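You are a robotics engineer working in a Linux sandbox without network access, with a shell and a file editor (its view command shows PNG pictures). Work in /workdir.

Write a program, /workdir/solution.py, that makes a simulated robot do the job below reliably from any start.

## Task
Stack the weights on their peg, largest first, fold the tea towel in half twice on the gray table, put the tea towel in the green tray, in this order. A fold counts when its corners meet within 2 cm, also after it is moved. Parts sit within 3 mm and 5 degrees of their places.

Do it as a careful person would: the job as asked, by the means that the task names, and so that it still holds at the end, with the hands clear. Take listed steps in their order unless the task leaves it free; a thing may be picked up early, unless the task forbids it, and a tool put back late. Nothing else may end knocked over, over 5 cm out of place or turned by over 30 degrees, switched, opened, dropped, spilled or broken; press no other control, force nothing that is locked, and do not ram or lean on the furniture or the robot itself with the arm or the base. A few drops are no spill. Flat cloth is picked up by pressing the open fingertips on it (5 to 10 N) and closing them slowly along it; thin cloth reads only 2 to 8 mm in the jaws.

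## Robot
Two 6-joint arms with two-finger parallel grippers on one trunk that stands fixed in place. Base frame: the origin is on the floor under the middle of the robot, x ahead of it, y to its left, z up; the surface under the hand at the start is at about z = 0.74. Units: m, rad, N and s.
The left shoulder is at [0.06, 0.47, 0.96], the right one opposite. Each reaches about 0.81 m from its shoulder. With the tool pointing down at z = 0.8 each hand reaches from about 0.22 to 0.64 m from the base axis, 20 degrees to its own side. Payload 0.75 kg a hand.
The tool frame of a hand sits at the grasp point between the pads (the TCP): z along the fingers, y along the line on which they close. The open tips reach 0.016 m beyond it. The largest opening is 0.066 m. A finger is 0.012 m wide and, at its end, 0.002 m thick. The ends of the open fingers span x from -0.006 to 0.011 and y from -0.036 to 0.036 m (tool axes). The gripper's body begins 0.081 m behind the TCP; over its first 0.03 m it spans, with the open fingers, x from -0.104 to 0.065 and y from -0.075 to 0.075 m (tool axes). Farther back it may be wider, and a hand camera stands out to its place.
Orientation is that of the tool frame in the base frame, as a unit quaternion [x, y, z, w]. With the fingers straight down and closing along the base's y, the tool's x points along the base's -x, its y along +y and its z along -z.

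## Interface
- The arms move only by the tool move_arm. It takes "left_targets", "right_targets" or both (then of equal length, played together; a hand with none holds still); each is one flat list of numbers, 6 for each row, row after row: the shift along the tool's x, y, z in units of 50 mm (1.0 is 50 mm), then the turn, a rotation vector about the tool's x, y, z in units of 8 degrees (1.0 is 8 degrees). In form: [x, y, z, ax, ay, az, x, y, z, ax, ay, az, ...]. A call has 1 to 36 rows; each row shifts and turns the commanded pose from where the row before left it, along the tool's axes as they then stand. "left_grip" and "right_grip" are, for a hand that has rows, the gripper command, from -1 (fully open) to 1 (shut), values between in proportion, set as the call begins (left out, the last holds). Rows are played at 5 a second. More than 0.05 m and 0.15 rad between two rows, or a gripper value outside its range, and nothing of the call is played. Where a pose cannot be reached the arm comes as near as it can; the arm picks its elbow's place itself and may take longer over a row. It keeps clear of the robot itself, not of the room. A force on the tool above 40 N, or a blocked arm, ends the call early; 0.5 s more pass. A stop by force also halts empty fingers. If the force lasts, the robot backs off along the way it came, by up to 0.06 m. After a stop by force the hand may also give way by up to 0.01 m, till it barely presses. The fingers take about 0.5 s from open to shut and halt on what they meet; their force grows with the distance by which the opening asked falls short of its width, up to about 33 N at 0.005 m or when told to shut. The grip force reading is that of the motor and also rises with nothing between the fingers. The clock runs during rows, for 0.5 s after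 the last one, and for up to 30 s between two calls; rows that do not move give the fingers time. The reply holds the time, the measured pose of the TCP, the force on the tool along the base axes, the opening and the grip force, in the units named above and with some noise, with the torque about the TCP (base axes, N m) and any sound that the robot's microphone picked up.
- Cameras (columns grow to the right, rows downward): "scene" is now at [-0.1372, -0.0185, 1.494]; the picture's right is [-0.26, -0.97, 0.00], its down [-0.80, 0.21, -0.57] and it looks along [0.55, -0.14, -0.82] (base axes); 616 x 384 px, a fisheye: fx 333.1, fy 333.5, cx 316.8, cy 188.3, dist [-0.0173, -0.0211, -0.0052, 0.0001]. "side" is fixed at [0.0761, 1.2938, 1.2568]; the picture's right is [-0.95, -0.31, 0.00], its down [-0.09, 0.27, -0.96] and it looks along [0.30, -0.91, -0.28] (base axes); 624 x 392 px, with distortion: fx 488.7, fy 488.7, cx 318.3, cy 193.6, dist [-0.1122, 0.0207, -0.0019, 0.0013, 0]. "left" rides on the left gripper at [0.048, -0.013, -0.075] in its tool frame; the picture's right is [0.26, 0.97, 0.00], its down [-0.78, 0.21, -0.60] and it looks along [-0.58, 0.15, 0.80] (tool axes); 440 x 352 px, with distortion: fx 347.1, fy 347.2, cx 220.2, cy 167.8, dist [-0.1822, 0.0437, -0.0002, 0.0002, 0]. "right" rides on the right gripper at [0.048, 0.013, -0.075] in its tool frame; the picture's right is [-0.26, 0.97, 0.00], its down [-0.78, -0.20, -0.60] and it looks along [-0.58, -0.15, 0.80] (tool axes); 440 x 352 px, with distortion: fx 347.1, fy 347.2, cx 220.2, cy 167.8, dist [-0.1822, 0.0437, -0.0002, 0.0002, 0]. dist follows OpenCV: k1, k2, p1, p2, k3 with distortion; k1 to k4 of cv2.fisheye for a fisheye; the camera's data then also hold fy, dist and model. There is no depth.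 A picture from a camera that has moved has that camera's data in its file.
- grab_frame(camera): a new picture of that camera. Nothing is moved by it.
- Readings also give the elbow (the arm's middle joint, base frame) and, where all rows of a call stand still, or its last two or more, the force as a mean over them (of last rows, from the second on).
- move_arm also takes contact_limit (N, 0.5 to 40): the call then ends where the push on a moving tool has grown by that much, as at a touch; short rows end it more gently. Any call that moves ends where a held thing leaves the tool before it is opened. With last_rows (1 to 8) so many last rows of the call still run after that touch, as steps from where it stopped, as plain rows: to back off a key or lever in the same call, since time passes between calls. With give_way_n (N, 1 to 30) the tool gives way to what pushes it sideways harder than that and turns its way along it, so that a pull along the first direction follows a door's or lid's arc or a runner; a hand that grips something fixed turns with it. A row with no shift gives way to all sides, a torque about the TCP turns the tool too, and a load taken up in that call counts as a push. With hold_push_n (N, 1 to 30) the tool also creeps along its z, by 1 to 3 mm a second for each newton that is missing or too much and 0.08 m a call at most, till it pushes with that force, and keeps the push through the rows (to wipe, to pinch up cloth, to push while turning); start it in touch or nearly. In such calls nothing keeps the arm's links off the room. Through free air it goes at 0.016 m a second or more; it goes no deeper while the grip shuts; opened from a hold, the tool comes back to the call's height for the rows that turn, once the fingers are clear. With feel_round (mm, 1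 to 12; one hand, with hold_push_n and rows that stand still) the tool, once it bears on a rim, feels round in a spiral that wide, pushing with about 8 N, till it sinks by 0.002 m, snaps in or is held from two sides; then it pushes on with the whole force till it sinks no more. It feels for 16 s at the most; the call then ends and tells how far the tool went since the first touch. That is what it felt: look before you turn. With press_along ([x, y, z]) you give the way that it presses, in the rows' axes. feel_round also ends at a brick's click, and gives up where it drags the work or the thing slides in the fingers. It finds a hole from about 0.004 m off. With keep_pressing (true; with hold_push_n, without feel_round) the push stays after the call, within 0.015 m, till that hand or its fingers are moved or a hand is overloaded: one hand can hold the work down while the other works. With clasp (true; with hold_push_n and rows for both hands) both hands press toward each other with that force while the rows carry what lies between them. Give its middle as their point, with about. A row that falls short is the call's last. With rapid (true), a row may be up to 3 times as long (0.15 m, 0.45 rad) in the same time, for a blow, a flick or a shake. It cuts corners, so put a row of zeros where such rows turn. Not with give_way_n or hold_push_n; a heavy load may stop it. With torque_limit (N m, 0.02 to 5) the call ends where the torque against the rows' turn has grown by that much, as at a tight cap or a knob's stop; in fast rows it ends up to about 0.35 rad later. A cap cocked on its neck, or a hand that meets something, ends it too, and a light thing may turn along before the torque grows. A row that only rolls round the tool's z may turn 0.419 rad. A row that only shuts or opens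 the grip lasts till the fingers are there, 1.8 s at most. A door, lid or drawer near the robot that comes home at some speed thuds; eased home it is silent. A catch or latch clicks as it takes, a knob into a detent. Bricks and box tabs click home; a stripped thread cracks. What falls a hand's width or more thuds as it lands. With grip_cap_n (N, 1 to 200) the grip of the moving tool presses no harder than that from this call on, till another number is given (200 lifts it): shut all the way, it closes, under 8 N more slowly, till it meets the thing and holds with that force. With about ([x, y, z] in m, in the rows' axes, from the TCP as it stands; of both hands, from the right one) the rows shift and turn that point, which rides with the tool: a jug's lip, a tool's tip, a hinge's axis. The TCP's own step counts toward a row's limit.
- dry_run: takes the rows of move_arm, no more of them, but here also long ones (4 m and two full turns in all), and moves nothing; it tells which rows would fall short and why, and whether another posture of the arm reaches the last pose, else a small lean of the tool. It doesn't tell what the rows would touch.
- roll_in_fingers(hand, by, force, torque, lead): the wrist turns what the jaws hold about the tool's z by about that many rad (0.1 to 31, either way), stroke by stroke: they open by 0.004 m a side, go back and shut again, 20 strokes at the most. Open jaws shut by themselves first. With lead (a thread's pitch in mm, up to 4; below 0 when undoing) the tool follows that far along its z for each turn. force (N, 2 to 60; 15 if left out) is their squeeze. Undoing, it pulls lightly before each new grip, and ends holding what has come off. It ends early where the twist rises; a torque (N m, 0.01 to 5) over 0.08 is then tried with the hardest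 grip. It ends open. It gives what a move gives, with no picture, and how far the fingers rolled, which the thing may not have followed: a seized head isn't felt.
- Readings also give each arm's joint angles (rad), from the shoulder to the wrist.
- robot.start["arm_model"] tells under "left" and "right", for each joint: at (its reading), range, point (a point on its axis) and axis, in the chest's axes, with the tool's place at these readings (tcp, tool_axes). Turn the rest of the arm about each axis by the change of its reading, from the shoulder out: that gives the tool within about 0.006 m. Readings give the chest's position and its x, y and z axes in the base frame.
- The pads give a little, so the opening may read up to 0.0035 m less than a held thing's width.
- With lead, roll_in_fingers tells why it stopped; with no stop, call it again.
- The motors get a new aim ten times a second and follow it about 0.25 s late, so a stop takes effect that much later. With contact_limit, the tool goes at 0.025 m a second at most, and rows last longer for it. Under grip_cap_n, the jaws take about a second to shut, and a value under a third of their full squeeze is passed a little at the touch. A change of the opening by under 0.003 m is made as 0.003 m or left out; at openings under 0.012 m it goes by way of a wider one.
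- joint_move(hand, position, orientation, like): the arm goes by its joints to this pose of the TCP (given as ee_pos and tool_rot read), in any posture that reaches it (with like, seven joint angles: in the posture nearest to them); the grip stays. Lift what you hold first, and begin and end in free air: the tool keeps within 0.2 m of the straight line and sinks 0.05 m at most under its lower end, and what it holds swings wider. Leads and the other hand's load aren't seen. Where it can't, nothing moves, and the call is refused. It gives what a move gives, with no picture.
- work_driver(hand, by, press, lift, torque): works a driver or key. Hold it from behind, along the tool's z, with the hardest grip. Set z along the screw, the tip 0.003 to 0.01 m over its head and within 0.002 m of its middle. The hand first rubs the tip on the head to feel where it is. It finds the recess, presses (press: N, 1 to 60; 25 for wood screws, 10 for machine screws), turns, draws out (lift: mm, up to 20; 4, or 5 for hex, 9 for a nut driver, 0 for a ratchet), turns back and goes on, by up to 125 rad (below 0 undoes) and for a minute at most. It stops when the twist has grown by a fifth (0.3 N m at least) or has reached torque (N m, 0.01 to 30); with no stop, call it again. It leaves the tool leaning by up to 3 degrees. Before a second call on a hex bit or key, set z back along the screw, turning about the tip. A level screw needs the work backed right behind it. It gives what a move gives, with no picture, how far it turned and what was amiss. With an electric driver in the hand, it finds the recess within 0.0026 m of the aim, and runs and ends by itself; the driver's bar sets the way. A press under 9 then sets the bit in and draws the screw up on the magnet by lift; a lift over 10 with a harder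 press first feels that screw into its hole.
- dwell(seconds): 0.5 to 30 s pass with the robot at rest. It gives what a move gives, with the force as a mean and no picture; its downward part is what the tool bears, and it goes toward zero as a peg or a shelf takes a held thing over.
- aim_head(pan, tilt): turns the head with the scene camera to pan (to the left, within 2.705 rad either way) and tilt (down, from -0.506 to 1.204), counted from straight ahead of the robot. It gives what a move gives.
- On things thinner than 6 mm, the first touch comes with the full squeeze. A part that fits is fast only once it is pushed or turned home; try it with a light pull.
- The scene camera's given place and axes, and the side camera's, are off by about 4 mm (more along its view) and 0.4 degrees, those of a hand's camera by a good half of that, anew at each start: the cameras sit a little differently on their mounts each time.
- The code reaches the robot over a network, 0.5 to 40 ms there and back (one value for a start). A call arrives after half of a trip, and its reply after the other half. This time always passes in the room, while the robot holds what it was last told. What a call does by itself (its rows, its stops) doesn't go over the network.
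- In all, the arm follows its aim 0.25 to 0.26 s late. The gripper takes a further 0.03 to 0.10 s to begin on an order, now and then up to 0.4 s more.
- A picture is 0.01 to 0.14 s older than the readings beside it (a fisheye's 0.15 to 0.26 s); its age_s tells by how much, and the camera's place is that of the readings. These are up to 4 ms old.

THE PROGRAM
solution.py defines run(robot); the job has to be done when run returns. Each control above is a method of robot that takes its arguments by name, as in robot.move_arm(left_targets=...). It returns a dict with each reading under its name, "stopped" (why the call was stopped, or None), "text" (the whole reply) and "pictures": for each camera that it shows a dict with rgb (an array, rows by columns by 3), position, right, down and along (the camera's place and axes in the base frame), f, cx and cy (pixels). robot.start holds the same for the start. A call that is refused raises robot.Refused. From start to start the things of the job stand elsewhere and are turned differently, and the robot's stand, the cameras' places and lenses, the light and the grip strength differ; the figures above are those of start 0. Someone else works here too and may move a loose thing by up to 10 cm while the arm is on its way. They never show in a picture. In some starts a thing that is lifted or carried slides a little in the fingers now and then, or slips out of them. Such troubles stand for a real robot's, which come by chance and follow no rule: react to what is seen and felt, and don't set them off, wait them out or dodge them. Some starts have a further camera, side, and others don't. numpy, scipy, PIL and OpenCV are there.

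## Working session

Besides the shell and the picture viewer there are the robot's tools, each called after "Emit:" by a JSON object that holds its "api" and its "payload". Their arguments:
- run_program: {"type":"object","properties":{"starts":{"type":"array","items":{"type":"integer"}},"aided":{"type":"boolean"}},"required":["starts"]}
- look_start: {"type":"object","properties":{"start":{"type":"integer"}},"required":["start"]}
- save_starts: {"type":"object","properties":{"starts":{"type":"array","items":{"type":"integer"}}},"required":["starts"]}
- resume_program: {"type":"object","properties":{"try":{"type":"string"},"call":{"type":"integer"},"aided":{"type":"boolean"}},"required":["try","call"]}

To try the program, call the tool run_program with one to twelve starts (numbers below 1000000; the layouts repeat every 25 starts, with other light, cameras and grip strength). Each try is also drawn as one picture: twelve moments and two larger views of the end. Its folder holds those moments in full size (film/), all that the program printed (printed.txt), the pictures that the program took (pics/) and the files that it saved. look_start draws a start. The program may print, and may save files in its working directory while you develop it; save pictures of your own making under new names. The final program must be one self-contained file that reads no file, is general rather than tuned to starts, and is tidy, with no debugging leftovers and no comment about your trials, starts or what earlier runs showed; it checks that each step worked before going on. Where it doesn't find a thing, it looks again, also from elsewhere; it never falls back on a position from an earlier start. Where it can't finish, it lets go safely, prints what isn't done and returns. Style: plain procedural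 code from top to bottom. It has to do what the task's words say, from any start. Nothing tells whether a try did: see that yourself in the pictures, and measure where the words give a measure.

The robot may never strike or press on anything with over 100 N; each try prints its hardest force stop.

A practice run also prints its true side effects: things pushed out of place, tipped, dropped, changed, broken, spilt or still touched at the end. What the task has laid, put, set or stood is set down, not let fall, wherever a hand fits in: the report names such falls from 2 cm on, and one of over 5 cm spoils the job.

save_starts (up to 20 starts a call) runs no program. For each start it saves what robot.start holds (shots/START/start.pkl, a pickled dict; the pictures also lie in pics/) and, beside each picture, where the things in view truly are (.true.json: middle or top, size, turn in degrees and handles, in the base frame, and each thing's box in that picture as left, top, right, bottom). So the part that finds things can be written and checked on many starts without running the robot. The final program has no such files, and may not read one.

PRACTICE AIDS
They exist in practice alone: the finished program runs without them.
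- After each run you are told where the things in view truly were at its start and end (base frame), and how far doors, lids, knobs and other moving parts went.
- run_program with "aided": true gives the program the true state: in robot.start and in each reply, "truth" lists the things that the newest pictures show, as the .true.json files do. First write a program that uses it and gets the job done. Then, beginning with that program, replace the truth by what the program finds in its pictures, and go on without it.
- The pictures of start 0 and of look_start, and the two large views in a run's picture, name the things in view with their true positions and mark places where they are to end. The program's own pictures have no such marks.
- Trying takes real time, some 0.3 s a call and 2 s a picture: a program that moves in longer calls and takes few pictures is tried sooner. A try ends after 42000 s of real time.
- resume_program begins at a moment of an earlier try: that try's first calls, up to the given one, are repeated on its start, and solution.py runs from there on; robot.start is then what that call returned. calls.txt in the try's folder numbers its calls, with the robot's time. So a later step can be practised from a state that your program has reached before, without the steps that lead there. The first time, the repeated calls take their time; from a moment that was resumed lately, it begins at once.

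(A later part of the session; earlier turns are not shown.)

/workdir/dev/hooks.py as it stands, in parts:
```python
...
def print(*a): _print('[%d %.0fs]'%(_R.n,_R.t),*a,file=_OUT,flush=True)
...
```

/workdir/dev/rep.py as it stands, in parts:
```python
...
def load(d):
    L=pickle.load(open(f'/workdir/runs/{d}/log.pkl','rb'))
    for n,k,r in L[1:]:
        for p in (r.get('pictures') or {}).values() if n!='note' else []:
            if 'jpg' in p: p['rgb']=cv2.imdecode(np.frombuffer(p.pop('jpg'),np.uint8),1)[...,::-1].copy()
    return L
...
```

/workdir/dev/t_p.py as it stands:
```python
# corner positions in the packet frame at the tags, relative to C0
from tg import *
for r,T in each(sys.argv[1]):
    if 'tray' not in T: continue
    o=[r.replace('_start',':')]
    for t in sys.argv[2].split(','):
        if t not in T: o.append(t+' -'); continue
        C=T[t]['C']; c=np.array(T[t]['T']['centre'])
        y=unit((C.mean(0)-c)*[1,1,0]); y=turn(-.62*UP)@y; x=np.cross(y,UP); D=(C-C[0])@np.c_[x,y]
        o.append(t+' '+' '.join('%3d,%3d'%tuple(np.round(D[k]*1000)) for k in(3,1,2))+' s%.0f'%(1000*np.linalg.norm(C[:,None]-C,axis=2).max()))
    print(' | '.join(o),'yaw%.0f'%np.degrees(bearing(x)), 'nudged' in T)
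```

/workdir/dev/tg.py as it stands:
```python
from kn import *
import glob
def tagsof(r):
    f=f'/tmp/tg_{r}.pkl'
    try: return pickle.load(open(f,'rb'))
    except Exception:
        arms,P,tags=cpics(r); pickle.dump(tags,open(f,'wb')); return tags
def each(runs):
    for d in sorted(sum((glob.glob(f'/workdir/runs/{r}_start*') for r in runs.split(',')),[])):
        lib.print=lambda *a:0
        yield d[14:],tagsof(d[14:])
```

```bash
cd /workdir/dev && cat kn.py | head -60; timeout 560 python3 t_p.py 051,052,053,056 half,down,fold2,t-shut,t-end,tray 2>&1 | tail -60
```

```text
from rep import *
exec(open('/workdir/exp/known.py').read())
GAUGE={0:(2,-2.7),2:(-1.6,-.7),5:(9.6,-3.9),7:(1.4,0),8:(1.9,-.3),9:(-.2,-3.9),10:(-6.4,-.5),13:(0,-1.5),15:(.3,-2.9),24:(-.8,-2.1)}
def kpics(r):
    L=load(r); rob=types.SimpleNamespace(start=L[0][2]); arms=[make_arm(rob,h) for h in('left','right')]
    s,SP=known_start(rob,arms); arms,P=pics(L,arms)
    for p in P:
        if p['hand']=='scene': p['pose']=SP
    return arms,P,np.r_[GAUGE[s],0]/1000
def cpics(r):
    "pictures of a run with its own calibration (or the stored one); also tags -> (call, towel truth, right arm pose)"
    import re,copy
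    L=load(r); rob=types.SimpleNamespace(start=L[0][2]); arms=[make_arm(rob,h) for h in('left','right')]
    cal=[x for n,k,x in L if n=='note' and k=='cal']; lib.print=lambda *a:0
    if cal:
        for a,b in zip(arms,cal[-1]['arms']): a['errors']=b['errors']; a['white']=b['white']
        arms,P=pics(L,arms)
        for p in P:
            if p['hand']=='scene': p['pose']=p['pose']@cal[-1]['head']
    else: arms,P,_=kpics(r)
    C=[x for x in L[1:] if x[0]!='note']; tags={}
    for l in open(f'/workdir/runs/{r}/out.txt'):
        m=re.match(r'\[(\d+) \S+ \*\* (\S+)',l)
        if m:
            n=int(m[1]); T=[t for _,_,x in C[:n] for t in x.get('truth',[]) if t['name']=='tea towel']; last=[x for _,_,x in C[:n] if 'left_ee_pos' in x][-1]
            for a in arms: take_reading(a,last)
            tags[m[2]]=dict(call=n,C=np.array(T[-1]['own_corners']) if T else None,T=T[-1] if T else None,arms=copy.deepcopy(arms),**{h:([p for p in P if p['hand']==h and n-4<p['call']<=n] or [None])[-1] for h in('left','right','scene')})
    return arms,P,tags
def mm(v): return str(np.round(np.asarray(v)*1000).astype(int).tolist()).replace(' ','')
lib.mm=mm
051:157 | half  -3,-11 -12,-117 -17,-130 s185 | down  -1,-12  10,-30   4,-33 s66 | fold2  -1,-12   6, -5   0, -3 s12 | t-shut   0,-11   6, -4   0, -2 s11 | t-end   1,-11   5, -6  -4, -6 s11 | tray   2,-11   5, -6  -5, -6 s11 yaw-17 True
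051:205 | half  -3,-12  13,-90   8,-91 s148 | down  -2,-13  11,-24   8,-21 s49 | fold2  -2,-13   6,-11   3, -2 s13 | t-shut  -2,-13   6,-12   3, -3 s14 | t-end  -4,-17   2,-11  -4, -9 s17 | tray  -4,-17   3,-11  -4, -9 s17 yaw2 False
051:208 | half  -2,-13  -2,-97 -10,-131 s171 | down  -1,-13  -1, -9  -9,-21 s50 | fold2   1,-13  -3, -3 -12,  2 s21 | t-shut  -1,-13  -4, -3 -12,  3 s20 | t-end  -2,-14  -7, -6 -17, -5 s18 | tray  -2,-15  -6, -6 -16, -4 s19 yaw18 False
051:211 | half  -1,-13 -13,-153  -9,-170 s204 | down   2,-14   8,-34   6,-38 s68 | fold2   2,-14   4,-13   1, -9 s14 | t-shut   2,-14   4,-13   0, -9 s14 | t-end  -2,-16   3,-11  -1,-10 s16 | tray  -2,-15   3,-10  -2, -9 s15 yaw7 True
051:212 | half  -2,-12  11,-92   0,-96 s152 | down  -1,-12  13,-23   6,-21 s49 | fold2  -1,-13   7,-10   0, -2 s13 | t-shut  -2,-12   6,-10  -2, -3 s12 | t-end  -3,-15   4,-10  -4, -7 s15 | tray  -1,-15   4,-10  -4, -7 s15 yaw1 False
051:213 | half   0,-13  11,-85 -11,-141 s185 | down   2,-13   9,-32   2,-33 s57 | fold2   2,-13   7,-18   4, -9 s20 | t-shut   2,-13   6,-17   3, -9 s18 | t-end  -2,-16   3,-16   1,-12 s17 | tray  -2,-16   4,-16   1,-12 s17 yaw13 False
051:214 | half   1,-13   3,-97  -8,-144 s189 | down   2,-13   7,-32  -2,-35 s63 | fold2   3,-13   5,-10  -2, -5 s13 | t-shut   2,-13   5,-10  -3, -5 s13 | t-end  -1,-13   0, -9 -12,-13 s19 | tray   0,-14   1, -9 -12,-12 s18 yaw16 False
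051:215 | half  -2,-12 -19,-147 -12,-171 s205 | down   1,-13  10,-26   6,-30 s64 | fold2   1,-13   5, -6   0, -1 s13 | t-shut   0,-12   6, -6  -1, -3 s12 | t-end   0,-12   3, -8  -9,-11 s15 | tray   1,-13   4, -8  -7,-12 s15 yaw-7 True
051:216 | half  -2,-11   6,-91  -6,-136 s182 | down   0,-11   9,-29   6,-27 s56 | fold2   0,-11   5,-15   4, -5 s16 | t-shut   0,-11   5,-15   3, -5 s16 | t-end   0,-14   4,-16   0, -9 s17 | tray   1,-13   4,-16   0, -8 s17 yaw-7 False
051:217 | half  -4,-11 -13,-132  -6,-167 s202 | down  -2,-11  14,-26   5,-27 s53 | fold2  -2,-12   5,-10  -6, -9 s12 | t-shut  -2,-12   6,-10  -5, -8 s12 | t-end  -1,-12   2,-10  -9,-12 s16 | tray   0,-12   3,-10  -9,-12 s16 yaw-10 False
051:218 | half  -4,-12 -16,-150  -8,-174 s206 | down  -2,-12  11,-26   8,-24 s57 | fold2  -2,-12   4, -9  -1, -4 s12 | t-shut  -1,-13   5,-10   0, -5 s13 | t-end  -1,-13   4,-10  -4,-10 s13 | tray  -1,-13   4, -9  -5,-10 s13 yaw6 False
051:219 | half  -2,-13  32,-75   6,-135 s183 | down  -2,-13   8,-27   5,-27 s57 | fold2  -2,-13   4,-10  -1, -2 s13 | t-shut  -3,-13   4,-11  -1, -3 s13 | t-end  -1,-13   2,-13  -8,-12 s16 | tray   0,-13   1,-14  -8,-13 s16 yaw2 False
052:208 | half  -1,-14  42,-80  23,-88 s150 | down  -1,-14  21,-22  15,-21 s62 | fold2  -1,-13  11,  0   7,  5 s21 | t-shut  -2,-14  10, -1   6,  5 s22 | t-end  -3,-17   6, -3   0,  1 s19 | tray  -3,-17   6, -3   0,  1 s19 yaw17 False
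052:213 | half  -3,-13 -26,-149 -23,-170 s208 | down  -1,-13   6,-32   2,-33 s64 | fold2   1,-13   4,-11  -2, -6 s13 | t-shut   1,-13   4,-11  -3, -6 s13 | t-end  -2,-15   0,-10  -7,-10 s15 | tray  -2,-15   0,-10  -7,-10 s15 yaw15 False
052:216 | half  -1,-14  -7,-116 -12,-158 s202 | down   3,-14  12,-30   4,-30 s61 | fold2   2,-14   6, -7   1, -4 s14 | t-shut   2,-14   5, -7  -1, -5 s14 | t-end   2,-15   5, -9  -6,-11 s15 | tray   3,-15   5, -9  -6,-12 s15 yaw-6 False
052:220 | half  -2,-12 -12,-143  -8,-171 s209 | down   1,-11  10,-29   5,-32 s68 | fold2   1,-11   6, -7   0,  0 s13 | t-shut   1,-12   6, -7  -2, -2 s12 | t-end   1,-12   4, -9  -9,-11 s15 | tray   1,-12   3, -9  -8,-11 s15 yaw-3 False
052:221 | half  -5,-12 -14,-129 -20,-149 s200 | down  -2,-13   9,-35   2,-34 s68 | fold2  -2,-13   4, -9  -4, -4 s13 | t-shut  -2,-12   4, -8  -4, -3 s12 | t-end  -1,-13   3, -9 -10,-12 s17 | tray  -2,-13   2, -9 -10,-12 s17 yaw-1 False
052:222 | half  -3,-12 -16,-138  -5,-179 s211 | down  -1,-12   8,-33  -2,-40 s70 | fold2   0,-12   5, -8  -2, -3 s12 | t-shut  -1,-13   5, -8  -3, -4 s13 | t-end   0,-14   3, -9  -8, -9 s14 | tray  -1,-14   2, -9  -8, -9 s14 yaw-8 False
052:223 | half  -4,-13  12,-96  10,-89 s150 | down  -4,-13  10,-28   6,-26 s59 | fold2  -4,-13   5, -7   0, -1 s14 | t-shut  -3,-13   5, -7   0, -1 s14 | t-end  -5,-15   4, -6  -4, -4 s16 | tray  -4,-16   4, -5  -3, -3 s16 yaw23 False
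052:224 | half  -2,-14  13,-98  10,-95 s157 | down   0,-13  12,-28   9,-26 s61 | fold2   0,-13   6, -8   0, -3 s13 | t-shut  -1,-14   5, -8   0, -3 s14 | t-end  -1,-14   4, -8  -7,-11 s15 | tray  -1,-14   5, -8  -7,-12 s15 yaw3 False
052:225 | half  -4,-12 -13,-148 -12,-172 s214 | down  -3,-13   6,-34  -2,-91 s109 | fold2  -1,-13   4, -8  -3,  4 s18 | t-shut  -1,-13   5, -8  -2,  4 s18 | t-end  -1,-15   1, -9  -7,  0 s17 | tray  -1,-15   1, -9  -7,  1 s18 yaw-8 False
052:226 | half  -3,-12   5,-119   1,-151 s179 | down  -2,-13  19,-38   9,-80 s85 | fold2   0,-13  18, -6  13,  0 s21 | t-shut  -1,-13  18, -5  13,  0 s21 | t-end  -1,-15  17, -5  11, -1 s22 | tray   0,-16  18, -5  11, -2 s22 yaw-4 False
052:227 | half  -4,-13 -15,-153   4,-186 s218 | down  -2,-14   6,-39  -5,-71 s95 | fold2  -1,-14   5,-10  -3, -3 s14 | t-shut  -1,-14   5,-10  -4, -4 s14 | t-end   0,-15   2,-11  -8,-10 s15 | tray   0,-15   2,-11  -8,-10 s15 yaw-8 False
052:228 | half  -4,-11 -17,-153 -17,-173 s212 | down  -1,-12  11,-31   3,-37 s71 | fold2  -1,-12   5, -8  -2, -4 s12 | t-shut  -1,-12   5, -7  -3, -3 s12 | t-end   0,-14   4, -8  -8,-10 s14 | tray  -1,-13   4, -8  -8, -9 s14 yaw15 False
053:226 | half  -3,-12  -3,-130 -12,-139 s193 | down  -2,-13  13,-34   3,-33 s68 | fold2  -1,-13   8, -6  -1, -1 s14 | t-shut  -2,-13   7, -6  -4, -4 s13 | t-end   0,-13   5, -8 -10,-13 s17 | tray   0,-13   4, -9 -10,-13 s18 yaw-2 False
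053:229 | half  -3,-13 -14,-123 -17,-151 s199 | down   0,-13   8,-33   1,-39 s69 | fold2   0,-13   4, -9  -2, -5 s13 | t-shut   0,-13   5, -9  -1, -5 s13 | t-end  -1,-14   2,-10  -6,-13 s16 | tray  -1,-14   3,-10  -5,-14 s16 yaw6 False
053:230 | half  -2,-13  23,-89  10,-97 s160 | down  -1,-13  11,-30   6,-28 s63 | fold2  -1,-13   7, -6   2, -1 s14 | t-shut  -1,-13   6, -6   1, -1 s14 | t-end  -2,-16   6, -5  -1, -3 s16 | tray   0,-16   5, -6  -2, -3 s16 yaw6 False
053:231 | half   2,-13  -3,-110 -13,-146 s195 | down   4,-12  12,-30   6,-28 s62 | fold2   3,-12   3, -7  -3, -3 s12 | t-shut   3,-12   4, -6  -4, -4 s12 | t-end   1,-14   2, -7  -9, -8 s14 | tray   2,-14   3, -7  -8, -9 s14 yaw-6 False
053:232 | half  -2,-11 -20,-132 -21,-163 s204 | down   0,-11   9,-28   0,-32 s65 | fold2   0,-11   3, -6  -5, -3 s12 | t-shut   0,-12   2, -6  -6, -4 s12 | t-end   0,-12   3, -8  -6, -9 s12 | tray   0,-12   2, -7  -7, -8 s12 yaw-2 False
053:233 | half  -4,-10 -14,-124 -16,-161 s200 | down  -3,-12  11,-31   5,-32 s65 | fold2  -2,-12   6, -8   0, -3 s12 | t-shut  -2,-12   6, -8  -1, -3 s12 | t-end  -2,-13   6, -7  -4, -8 s13 | tray  -2,-13   6, -8  -5, -8 s13 yaw19 False
053:234 | half  -3,-12   7,-91  -8,-126 s180 | down  -3,-12  10,-28   3,-30 s61 | fold2  -1,-12   4, -8  -4, -4 s12 | t-shut  -2,-12   4, -8  -4, -4 s12 | t-end  -3,-14   2, -9  -9,-10 s15 | tray  -3,-14   2, -9  -9,-10 s15 yaw21 False
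053:236 | half  -2,-14 -21,-151 -15,-174 s210 | down   2,-14   7,-34   4,-33 s66 | fold2   3,-14   6, -7   2, -5 s14 | t-shut   2,-14   5, -7   1, -5 s14 | t-end   0,-15   2, -9  -5, -9 s15 | tray   0,-15   2,-10  -5,-10 s15 yaw11 True
053:237 | half  -1,-13  16,-95   6,-100 s161 | down   0,-13  15,-29   9,-28 s60 | fold2  -1,-13   9, -6   5, -3 s14 | t-shut  -1,-14   9, -6   4, -4 s14 | t-end  -1,-16  10, -6   3, -7 s16 | tray   0,-16  10, -6   2, -7 s16 yaw-2 False
053:238 | half  -2,-12 -20,-159 -19,-174 s211 | down   1,-13   7,-30   4,-35 s66 | fold2   1,-13   1,-11  -3, -6 s13 | t-shut   1,-13   1,-12  -4, -7 s13 | t-end  -2,-14   0,-10  -5,-10 s14 | tray  -2,-14   0,-10  -5, -9 s14 yaw12 False
053:239 | half   0,-12   5,-103   0,-99 s159 | down   1,-13  11,-33   5,-31 s62 | fold2   2,-13   6, -8   0, -6 s13 | t-shut   2,-13   6, -8   0, -7 s13 | t-end  -1,-14   7, -8  -1,-10 s14 | tray  -1,-15   7, -8  -1,-10 s15 yaw16 False
056:242 | half  -2,-12  22,-89  12,-92 s157 | down  -2,-12  14,-29   9,-26 s62 | fold2  -1,-12   7, -5   0,  0 s14 | t-shut  -2,-12   7, -5   0,  0 s14 | t-end  -1,-14   5, -7  -6, -5 s14 | tray   2,-16   5, -6  -4, -3 s16 yaw-8 False
056:244 | half  -2,-13  -6,-122 -10,-130 s185 | down   0,-13  13,-27   8,-26 s59 | fold2   0,-13   7, -7   2, -3 s13 | t-shut   1,-14   7, -7   2, -4 s14 | t-end   1,-12   7, -8  -3,-11 s13 | tray   0,-12   6, -8  -4,-11 s13 yaw3 False
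056:245 | half  -5,-12 -15,-138 -19,-148 s201 | down  -1,-13  13,-30   9,-27 s64 | fold2  -1,-13   6, -6   1, -1 s14 | t-shut  -1,-13   6, -7   1, -1 s14 | t-end   0,-14   5, -7  -3, -5 s14 | tray  -1,-14   5, -7  -4, -5 s14 yaw-1 False
056:246 | half  -2,-14  10,-106   5,-102 s161 | down  -1,-13  13,-30   9,-28 s60 | fold2  -1,-13   7,-10   1, -5 s13 | t-shut  -1,-13   7, -9   1, -6 s13 | t-end  -1,-14   5,-11  -4,-12 s14 | tray   0,-14   5,-11  -4,-11 s14 yaw-4 False
056:248 | half  -2,-11   2,-104  -8,-156 s202 | down   0,-11  10,-34   1,-32 s67 | fold2   0,-11   3, -8  -6, -3 s12 | t-shut   0,-11   4, -8  -6, -4 s12 | t-end  -2,-14   1,-11 -11,-14 s19 | tray  -2,-13   1,-10 -12,-12 s18 yaw23 False
056:249 | half  -2,-13  19,-91  15,-86 s149 | down  -1,-14  12,-28   8,-26 s60 | fold2  -1,-13   5, -6   1,  0 s14 | t-shut  -1,-14   5, -7   1, -1 s14 | t-end  -2,-14   2,-11  -9,-14 s18 | tray  -1,-14   3,-10  -7,-13 s16 yaw-3 False
056:250 | half  -5,-12 -18,-147 -19,-163 s207 | down  -2,-12   9,-35   4,-34 s69 | fold2  -2,-13   5,-10  -2, -6 s13 | t-shut  -2,-12   5, -9  -3, -6 s12 | t-end   0,-13   3,-11  -6, -9 s13 | tray  -1,-12   3,-10  -6, -9 s13 yaw-12 False
056:251 | half  -1,-12  -7,-130 -10,-141 s192 | down   2,-13  12,-32   7,-34 s67 | fold2   3,-13   7, -7   3, -3 s13 | t-shut   2,-13   7, -7   2, -4 s13 | t-end   2,-11   4, -9  -5,-12 s14 | tray   3,-11   4, -9  -4,-12 s14 yaw-1 False
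056:252 | half  -4,-11 -12,-160   4,-187 s197 | down  -2,-12  11,-32  25,-128 s131 | fold2  -2,-12   5,-11   3,-104 s104 | t-shut  -3,-12   4,-11  -1,-105 s105 | t-end  -1,-14   4,-10   0, -7 s14 | tray   1,-14   4,-10   1, -7 s14 yaw-7 False
056:253 | half  -5,-11 -15,-157 -11,-173 s211 | down  -2,-12   8,-28   6,-33 s67 | fold2  -2,-12   5, -8   1, -3 s12 | t-shut  -2,-12   5, -8   1, -3 s12 | t-end  -1,-13   3,-10  -4,-10 s13 | tray  -1,-13   4, -9  -4, -9 s13 yaw15 False
056:254 | half   0,-14  -3,-111 -10,-141 s194 | down   1,-14  12,-31   7,-30 s65 | fold2   1,-14   4, -9  -2, -4 s14 | t-shut   1,-14   4, -9  -3, -4 s14 | t-end  -1,-14   2,-10 -10,-13 s18 | tray  -1,-15   3,-11  -9,-14 s17 yaw11 False
056:260 | half   2,-12  12,-96   2,-102 s159 | down   3,-12   8,-33   3,-32 s59 | fold2   3,-12   3,-11  -1,-11 s13 | t-shut   3,-12   3,-11  -2,-11 s13 | t-end   4,-10   2,-12  -6,-15 s17 | tray   4,-10   1,-12  -7,-15 s17 yaw-13 False
```

```bash
cd /workdir && for r in 051_start213 052_start208 052_start225 052_start226 053_start232 053_start231; do echo == $r; grep -E '\*\* (pinch|hang|fold1|r-open|r-shut|up|half|down|fold2|t-shut|t-end|tray)|out |aim ' runs/$r/out.txt | cut -c1-200; done
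```

```text
== 051_start213
[283 345s] ** pinch pairs [[-277,9,0],[-275,8,-1]] e [-5,442,-1] spread 531 at [414,122] 0.756 0.91 [4.1, 2.7] 
[287 351s] ** hang pairs [[-5,12,-1],[-9,12,1]] e [4,440,0] spread 452 at [258,219] 0.95 0.08 [1.8, 2.5] [[256,210,939],[254,-206,939]]
[290 355s] ** fold1 pairs [[-2,13,0],[-6,13,1]] e [-11,442,9] spread 455 at [305,218] 0.769 0.51 [1.8, 2.7] 
[299 369s] ** r-open pairs [[-2,13,0],[-2,14,2]] e [-5,440,-4] spread 453 at [307,212] 0.89 0.34 [2.2, 54.5] 
[310 375s] ** r-shut pairs [[-2,13,0],[-2,13,2]] e [-5,440,-2] spread 453 at [307,212] 0.89 0.34 [2.2, 2.2] 
[316 384s] ** up pairs [[-2,13,0],[-2,17,-5]] e [-28,299,-254] spread 407 at [309,-56] 1.015 0.33 [66.1, 2.2] 
[319 387s] out [100,-995,0] held [3,0,-1]
[323 391s] ** half pairs [[-2,13,0],[15,58,-22]] e [-14,106,-108] spread 185 at [309,-56] 0.864 0.29 [66.1, 2.2] 
[324 391s] aim [1,-5,0] [3,0,2]
[329 394s] ** down pairs [[-2,13,0],[7,1,-11]] e [-6,26,-41] spread 57 at [309,-56] 0.793 0.27 [66.1, 2.2] [[1,1,0],[-4,-3,1]]
[333 398s] ** fold2 pairs [[-2,13,0],[3,-9,-2]] e [-5,7,-5] spread 20 at [309,-56] 0.767 0.27 [66.1, 65.5] 
[355 424s] ** t-shut pairs [[-2,13,0],[3,-8,-2]] e [-4,6,-5] spread 18 at [309,-56] 0.791 0.25 [3.1] 
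[359 428s] ** t-end pairs [[-2,16,0],[3,-4,-2]] e [-5,5,-5] spread 17 at [391,-454] 0.81 0.25 [3.1] [[428,-423,740],[491,-564,740],[503,-617,740],[160,-987,0],[170,-985,0],[197,-980,0]]
[368 436s] ** tray pairs [[-2,16,0],[3,-4,-2]] e [-5,5,-5] spread 17 at [391,-454] 0.77 0.27 [66.1] 
== 052_start208
[270 352s] ** pinch pairs [[-280,10,0],[-278,10,-1]] e [0,443,-1] spread 532 at [467,271] 0.756 0.93 [6.3, 5.5] 
[274 359s] ** hang pairs [[0,13,3],[-10,13,-2]] e [-21,442,2] spread 456 at [203,272] 0.949 0.12 [2.1, 2.1] [[212,263,937],[211,-157,939]]
[277 363s] ** fold1 pairs [[3,13,0],[-5,13,1]] e [-4,443,-1] spread 456 at [262,274] 0.765 0.52 [2.1, 2.1] 
[286 376s] ** r-open pairs [[2,13,0],[-30,11,8]] e [-4,437,-11] spread 449 at [266,266] 0.889 0.35 [1.9, 54.6] 
[297 388s] ** r-shut pairs [[2,13,0],[-9,15,4]] e [5,441,-14] spread 455 at [266,266] 0.892 0.35 [1.9, 2.5] 
[303 397s] ** up pairs [[2,13,0],[-2,16,-4]] e [-25,298,-256] spread 406 at [248,2] 1.014 0.33 [65.7, 2.3] 
[306 400s] out [40,-999,0] held [0,0,-4]
[310 403s] ** half pairs [[2,14,0],[20,7,-22]] e [-29,78,-108] spread 150 at [248,2] 0.867 0.29 [65.7, 2.3] 
[311 403s] aim [0,0,0] [1,0,-3]
[318 409s] ** down pairs [[2,14,0],[6,-1,-11]] e [-18,16,-51] spread 62 at [246,2] 0.798 0.26 [65.7, 2.3] [[2,2,2],[0,0,-1]]
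[322 413s] ** fold2 pairs [[2,13,0],[4,-6,-2]] e [-10,-8,-4] spread 21 at [246,2] 0.77 0.27 [65.7, 65.9] 
[343 439s] ** t-shut pairs [[3,14,0],[4,-7,-2]] e [-10,-8,-4] spread 22 at [246,2] 0.794 0.26 [3.2] 
[347 444s] ** t-end pairs [[-3,17,0],[7,-2,-2]] e [-2,-9,-5] spread 19 at [500,-300] 0.824 0.24 [3.2] [[555,-285,740],[598,-397,740],[623,-444,740],[794,-607,0],[434,-901,0],[365,-931,0]]
[356 453s] ** tray pairs [[-2,17,0],[7,-2,-2]] e [-3,-9,-5] spread 19 at [503,-304] 0.774 0.27 [65.9] 
== 052_start225
[257 322s] ** pinch pairs [[-276,10,0],[-277,10,-1]] e [-6,442,-1] spread 533 at [477,208] 0.756 0.92 [3.9, 4.2] 
[261 329s] ** hang pairs [[-13,12,2],[-9,14,1]] e [-8,441,2] spread 454 at [200,270] 0.95 0.08 [2.1, 2.1] [[212,259,938],[212,-156,940]]
[264 333s] ** fold1 pairs [[1,13,0],[-1,14,1]] e [-4,442,-1] spread 455 at [262,270] 0.767 0.52 [2.1, 2.1] 
[273 346s] ** r-open pairs [[2,12,-1],[-1,14,0]] e [-3,440,-12] spread 453 at [261,259] 0.89 0.35 [1.8, 54.6] 
[284 353s] ** r-shut pairs [[2,12,-1],[0,15,0]] e [-2,440,-10] spread 453 at [261,259] 0.894 0.34 [1.8, 2.1] 
[290 362s] ** up pairs [[1,13,0],[-4,16,-5]] e [-35,292,-261] spread 406 at [250,10] 1.022 0.32 [65.7, 1.8] 
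[293 364s] out [95,-995,0] held [-1,0,4]
[297 368s] ** half pairs [[1,13,0],[-7,23,-6]] e [-27,152,-123] spread 214 at [250,10] 0.874 0.29 [65.7, 1.8] 
[298 368s] aim [-2,-1,0] [0,0,4]
[304 372s] ** down pairs [[1,13,0],[1,58,-14]] e [-10,56,-53] spread 109 at [250,10] 0.802 0.26 [65.7, 1.8] [[0,0,-1],[-3,-5,1]]
[308 376s] ** fold2 pairs [[1,13,0],[7,-12,-2]] e [-1,-5,-4] spread 18 at [250,10] 0.776 0.28 [65.7, 66.0] 
[331 404s] ** t-shut pairs [[1,13,0],[7,-12,-2]] e [-2,-4,-4] spread 18 at [250,8] 0.793 0.25 [3.3] 
[335 408s] ** t-end pairs [[3,15,0],[7,-10,-2]] e [2,-4,-4] spread 17 at [430,-324] 0.81 0.25 [3.0] [[537,-307,740],[497,-456,740],[480,-507,740],[701,-713,0],[-40,-999,0],[-210,-978,0]]
[344 416s] ** tray pairs [[3,15,0],[7,-11,-2]] e [2,-4,-4] spread 18 at [430,-328] 0.776 0.27 [66.0] 
== 052_start226
[278 342s] ** pinch pairs [[-279,11,0],[-278,12,-1]] e [-1,444,-1] spread 534 at [466,274] 0.756 0.92 [3.4, 4.3] 
[282 349s] ** hang pairs [[-3,12,2],[-6,13,-1]] e [2,442,-2] spread 454 at [210,272] 0.953 0.1 [2.0, 2.4] [[211,261,937],[211,-156,942]]
[285 353s] ** fold1 pairs [[1,12,0],[-1,13,1]] e [12,442,-1] spread 455 at [270,276] 0.767 0.5 [2.0, 2.4] 
[294 366s] ** r-open pairs [[2,13,0],[-42,3,14]] e [6,430,-14] spread 438 at [276,264] 0.892 0.35 [2.0, 54.6] 
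[305 372s] ** r-shut pairs [[2,13,0],[-38,-1,14]] e [6,430,-16] spread 438 at [276,264] 0.891 0.35 [2.0, 3.1] 
[311 381s] ** up pairs [[1,13,0],[1,30,31]] e [-10,262,-258] spread 373 at [262,22] 1.015 0.32 [66.0, 3.1] 
[314 384s] out [65,-998,0] held [0,0,0]
[318 387s] ** half pairs [[1,12,0],[0,32,18]] e [-22,127,-105] spread 179 at [262,20] 0.856 0.28 [66.0, 3.1] 
[319 387s] aim [0,0,0] [0,0,0]
[323 390s] ** down pairs [[1,13,0],[7,42,17]] e [-18,52,-38] spread 85 at [262,20] 0.789 0.27 [66.0, 3.1] [[0,-1,1],[-2,-6,2]]
[327 395s] ** fold2 pairs [[1,13,0],[5,-6,-2]] e [-16,-2,-7] spread 21 at [262,20] 0.784 0.27 [66.0, 65.6] 
[350 422s] ** t-shut pairs [[1,13,0],[5,-6,-2]] e [-16,-3,-7] spread 21 at [262,20] 0.802 0.25 [7.5] 
[354 427s] ** t-end pairs [[2,15,0],[6,-4,-2]] e [-15,-4,-6] spread 22 at [422,-224] 0.813 0.24 [3.1] [[554,-271,740],[524,-358,740],[493,-408,740],[745,-667,0],[176,-984,0],[-130,-992,0]]
[363 436s] ** tray pairs [[1,16,0],[7,-3,-2]] e [-15,-4,-6] spread 22 at [422,-225] 0.774 0.27 [66.0] 
== 053_start232
[272 340s] ** pinch pairs [[-277,9,0],[-277,7,-1]] e [-4,442,-1] spread 531 at [464,322] 0.756 0.92 [2.8, 4.4] 
[276 347s] ** hang pairs [[1,12,-1],[-5,13,1]] e [2,440,-1] spread 452 at [214,301] 0.953 0.07 [2.5, 2.5] [[212,287,939],[212,-126,941]]
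[279 351s] ** fold1 pairs [[-2,11,0],[0,12,1]] e [9,442,-1] spread 454 at [269,304] 0.769 0.5 [2.5, 2.5] 
[288 364s] ** r-open pairs [[0,12,0],[-26,12,11]] e [23,437,-9] spread 449 at [280,292] 0.889 0.36 [2.1, 55.0] 
[299 371s] ** r-shut pairs [[0,12,0],[2,13,0]] e [32,440,-11] spread 454 at [280,292] 0.891 0.35 [2.1, 2.3] 
[305 380s] ** up pairs [[0,11,0],[-7,17,-2]] e [-32,299,-257] spread 407 at [252,22] 1.021 0.31 [66.0, 2.3] 
[308 383s] out [60,-998,0] held [2,0,-1]
[312 386s] ** half pairs [[0,11,0],[-6,31,-3]] e [-10,143,-120] spread 204 at [252,22] 0.871 0.28 [66.0, 2.3] 
[313 386s] aim [1,-1,0] [1,0,0] [1,0,0]
[319 391s] ** down pairs [[0,11,0],[9,4,-12]] e [-5,24,-51] spread 65 at [252,22] 0.8 0.25 [66.0, 2.3] [[0,1,0],[-3,-3,1]]
[323 395s] ** fold2 pairs [[0,11,1],[8,-3,-3]] e [1,-1,-5] spread 12 at [252,22] 0.769 0.26 [66.0, 65.5] 
[346 422s] ** t-shut pairs [[0,12,1],[8,-2,-2]] e [2,-1,-4] spread 12 at [251,22] 0.793 0.25 [3.0] 
[350 428s] ** t-end pairs [[0,12,1],[9,1,-2]] e [2,3,-4] spread 12 at [431,-192] 0.806 0.25 [3.0] [[578,-257,740],[527,-335,740],[490,-379,740],[834,-552,0],[208,-978,0],[-187,-982,0]]
[359 437s] ** tray pairs [[0,12,1],[9,1,-2]] e [3,2,-4] spread 12 at [432,-198] 0.774 0.26 [66.0] 
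== 053_start231
[278 347s] ** pinch pairs [[-277,10,0],[-276,10,-1]] e [-3,443,-1] spread 533 at [466,272] 0.756 0.92 [5.2, 5.9] 
[282 354s] ** hang pairs [[-14,12,0],[-4,13,0]] e [0,442,3] spread 454 at [230,244] 0.952 0.09 [2.1, 2.4] [[235,227,939],[235,-187,940]]
[285 358s] ** fold1 pairs [[-4,12,0],[-2,13,1]] e [20,442,-1] spread 455 at [298,251] 0.771 0.52 [2.2, 2.2] 
[294 371s] ** r-open pairs [[-3,12,0],[-24,12,11]] e [27,437,-10] spread 449 at [306,235] 0.887 0.36 [2.2, 55.4] 
[305 378s] ** r-shut pairs [[-3,12,0],[-2,14,3]] e [35,440,-12] spread 454 at [306,235] 0.894 0.36 [2.2, 2.2] 
[311 387s] ** up pairs [[-3,12,0],[-4,16,-4]] e [-33,292,-261] spread 405 at [284,-14] 1.02 0.32 [65.9, 2.1] 
[314 390s] out [110,-994,0] held [2,0,-1]
[318 393s] ** half pairs [[-4,12,0],[3,37,-12]] e [-12,122,-123] spread 195 at [283,-14] 0.872 0.28 [65.9, 2.1] 
[319 393s] aim [0,0,0] [1,0,0] [1,0,0]
[326 399s] ** down pairs [[-4,12,0],[6,-2,-9]] e [-7,23,-51] spread 62 at [283,-14] 0.801 0.26 [65.9, 2.1] [[0,0,0],[0,0,0]]
[330 403s] ** fold2 pairs [[-3,12,1],[6,-4,-2]] e [1,-1,-4] spread 12 at [284,-14] 0.768 0.27 [65.9, 65.8] 
[352 429s] ** t-shut pairs [[-3,12,1],[8,-2,-2]] e [1,-1,-4] spread 12 at [282,-15] 0.801 0.25 [7.1] 
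[356 435s] ** t-end pairs [[1,14,0],[11,0,-3]] e [4,0,-5] spread 14 at [520,-238] 0.812 0.25 [6.9] [[675,-276,740],[615,-382,740],[577,-426,740],[910,-415,0],[184,-983,0],[-206,-978,0]]
[365 443s] ** tray pairs [[0,14,0],[11,1,-2]] e [4,1,-5] spread 14 at [519,-240] 0.772 0.26 [65.7] 
```

```bash
cd /workdir; python3 - <<'E'
import json,glob,numpy as np
for s in range(0,6):
    for f in glob.glob(f'shots/{s}/pics/*scene*.true.json')[:1]:
        T=json.load(open(f)); T=T if isinstance(T,list) else T.get('things',T)
        t=[x for x in T if x['name']=='tea towel'][0]
        C=np.array(t['own_corners'])*1000
        print(s,np.round(np.linalg.norm(C[:,None]-C,axis=2)[[0,1,2,3,0,1],[1,2,3,0,2,3]],1))
        if s==0: print(t)
E
```

```text
0 [443.  315.2 443.  316.2 552.3 535.5]
{'name': 'tea towel', 'centre': [0.482, -0.017, 0.741], 'corners': [[0.321, 0.213, 0.741], [0.322, -0.23, 0.741], [0.637, -0.24, 0.742], [0.637, 0.203, 0.741]], 'top_z': 0.743, 'own_corners': [[0.321, 0.213, 0.741], [0.322, -0.23, 0.741], [0.637, -0.24, 0.742], [0.637, 0.203, 0.741]], 'lies_open': 1.0, 'box': [187, 118, 346, 234]}
1 [444.  316.1 443.  316.2 553.5 535.7]
2 [443.  315.2 443.  316.2 552.3 535.5]
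3 [443.3 315.  443.2 316.  552.4 535.6]
4 [443.  315.1 443.  316.1 553.  534.7]
5 [444.  316.1 443.  316.2 553.5 535.7]
```

```bash
cd /workdir && ls runs/065_start256 runs/056_start242 runs/049_start164; cat runs/065_start256/printed.txt | head; tail -3 runs/065_start256/calls.txt; grep -E "t-end|\*\* tray|fold2|^\[.*out " runs/049_start164/out.txt
```

```text
runs/049_start164:
calls.txt
film.png
out.txt
printed.txt
solution.py

runs/056_start242:
calls.txt
film
film.png
log.pkl
out.txt
pics
printed.txt
solution.py

runs/065_start256:
calls.txt
film
film.png
pics
printed.txt
solution.py
The weights are stacked and the folded tea towel lies in the tray.
306 438.5 s move_arm
307 441.9 s move_arm
308 441.9 s grab_frame
[329 445s] out [70,-998,0] held [2,0,2]
[345 459s] ** fold2 pairs [[0,13,0],[7,-5,-3]] e [-2,1,-6] spread 13 at [276,-10] 0.769 0.27 [65.9, 65.9] 
[393 520s] ** t-end pairs [[-1,7,1],[6,-5,-2]] e [-5,5,-4] spread 14 at [514,-336] 0.816 0.24 [3.0] [[552,-300,740],[615,-441,740],[638,-489,740],[736,-677,0],[389,-921,0],[348,-937,0]]
[402 529s] ** tray pairs [[-1,8,1],[7,-5,-2]] e [-4,4,-4] spread 14 at [516,-337] 0.777 0.26 [65.9] 
```

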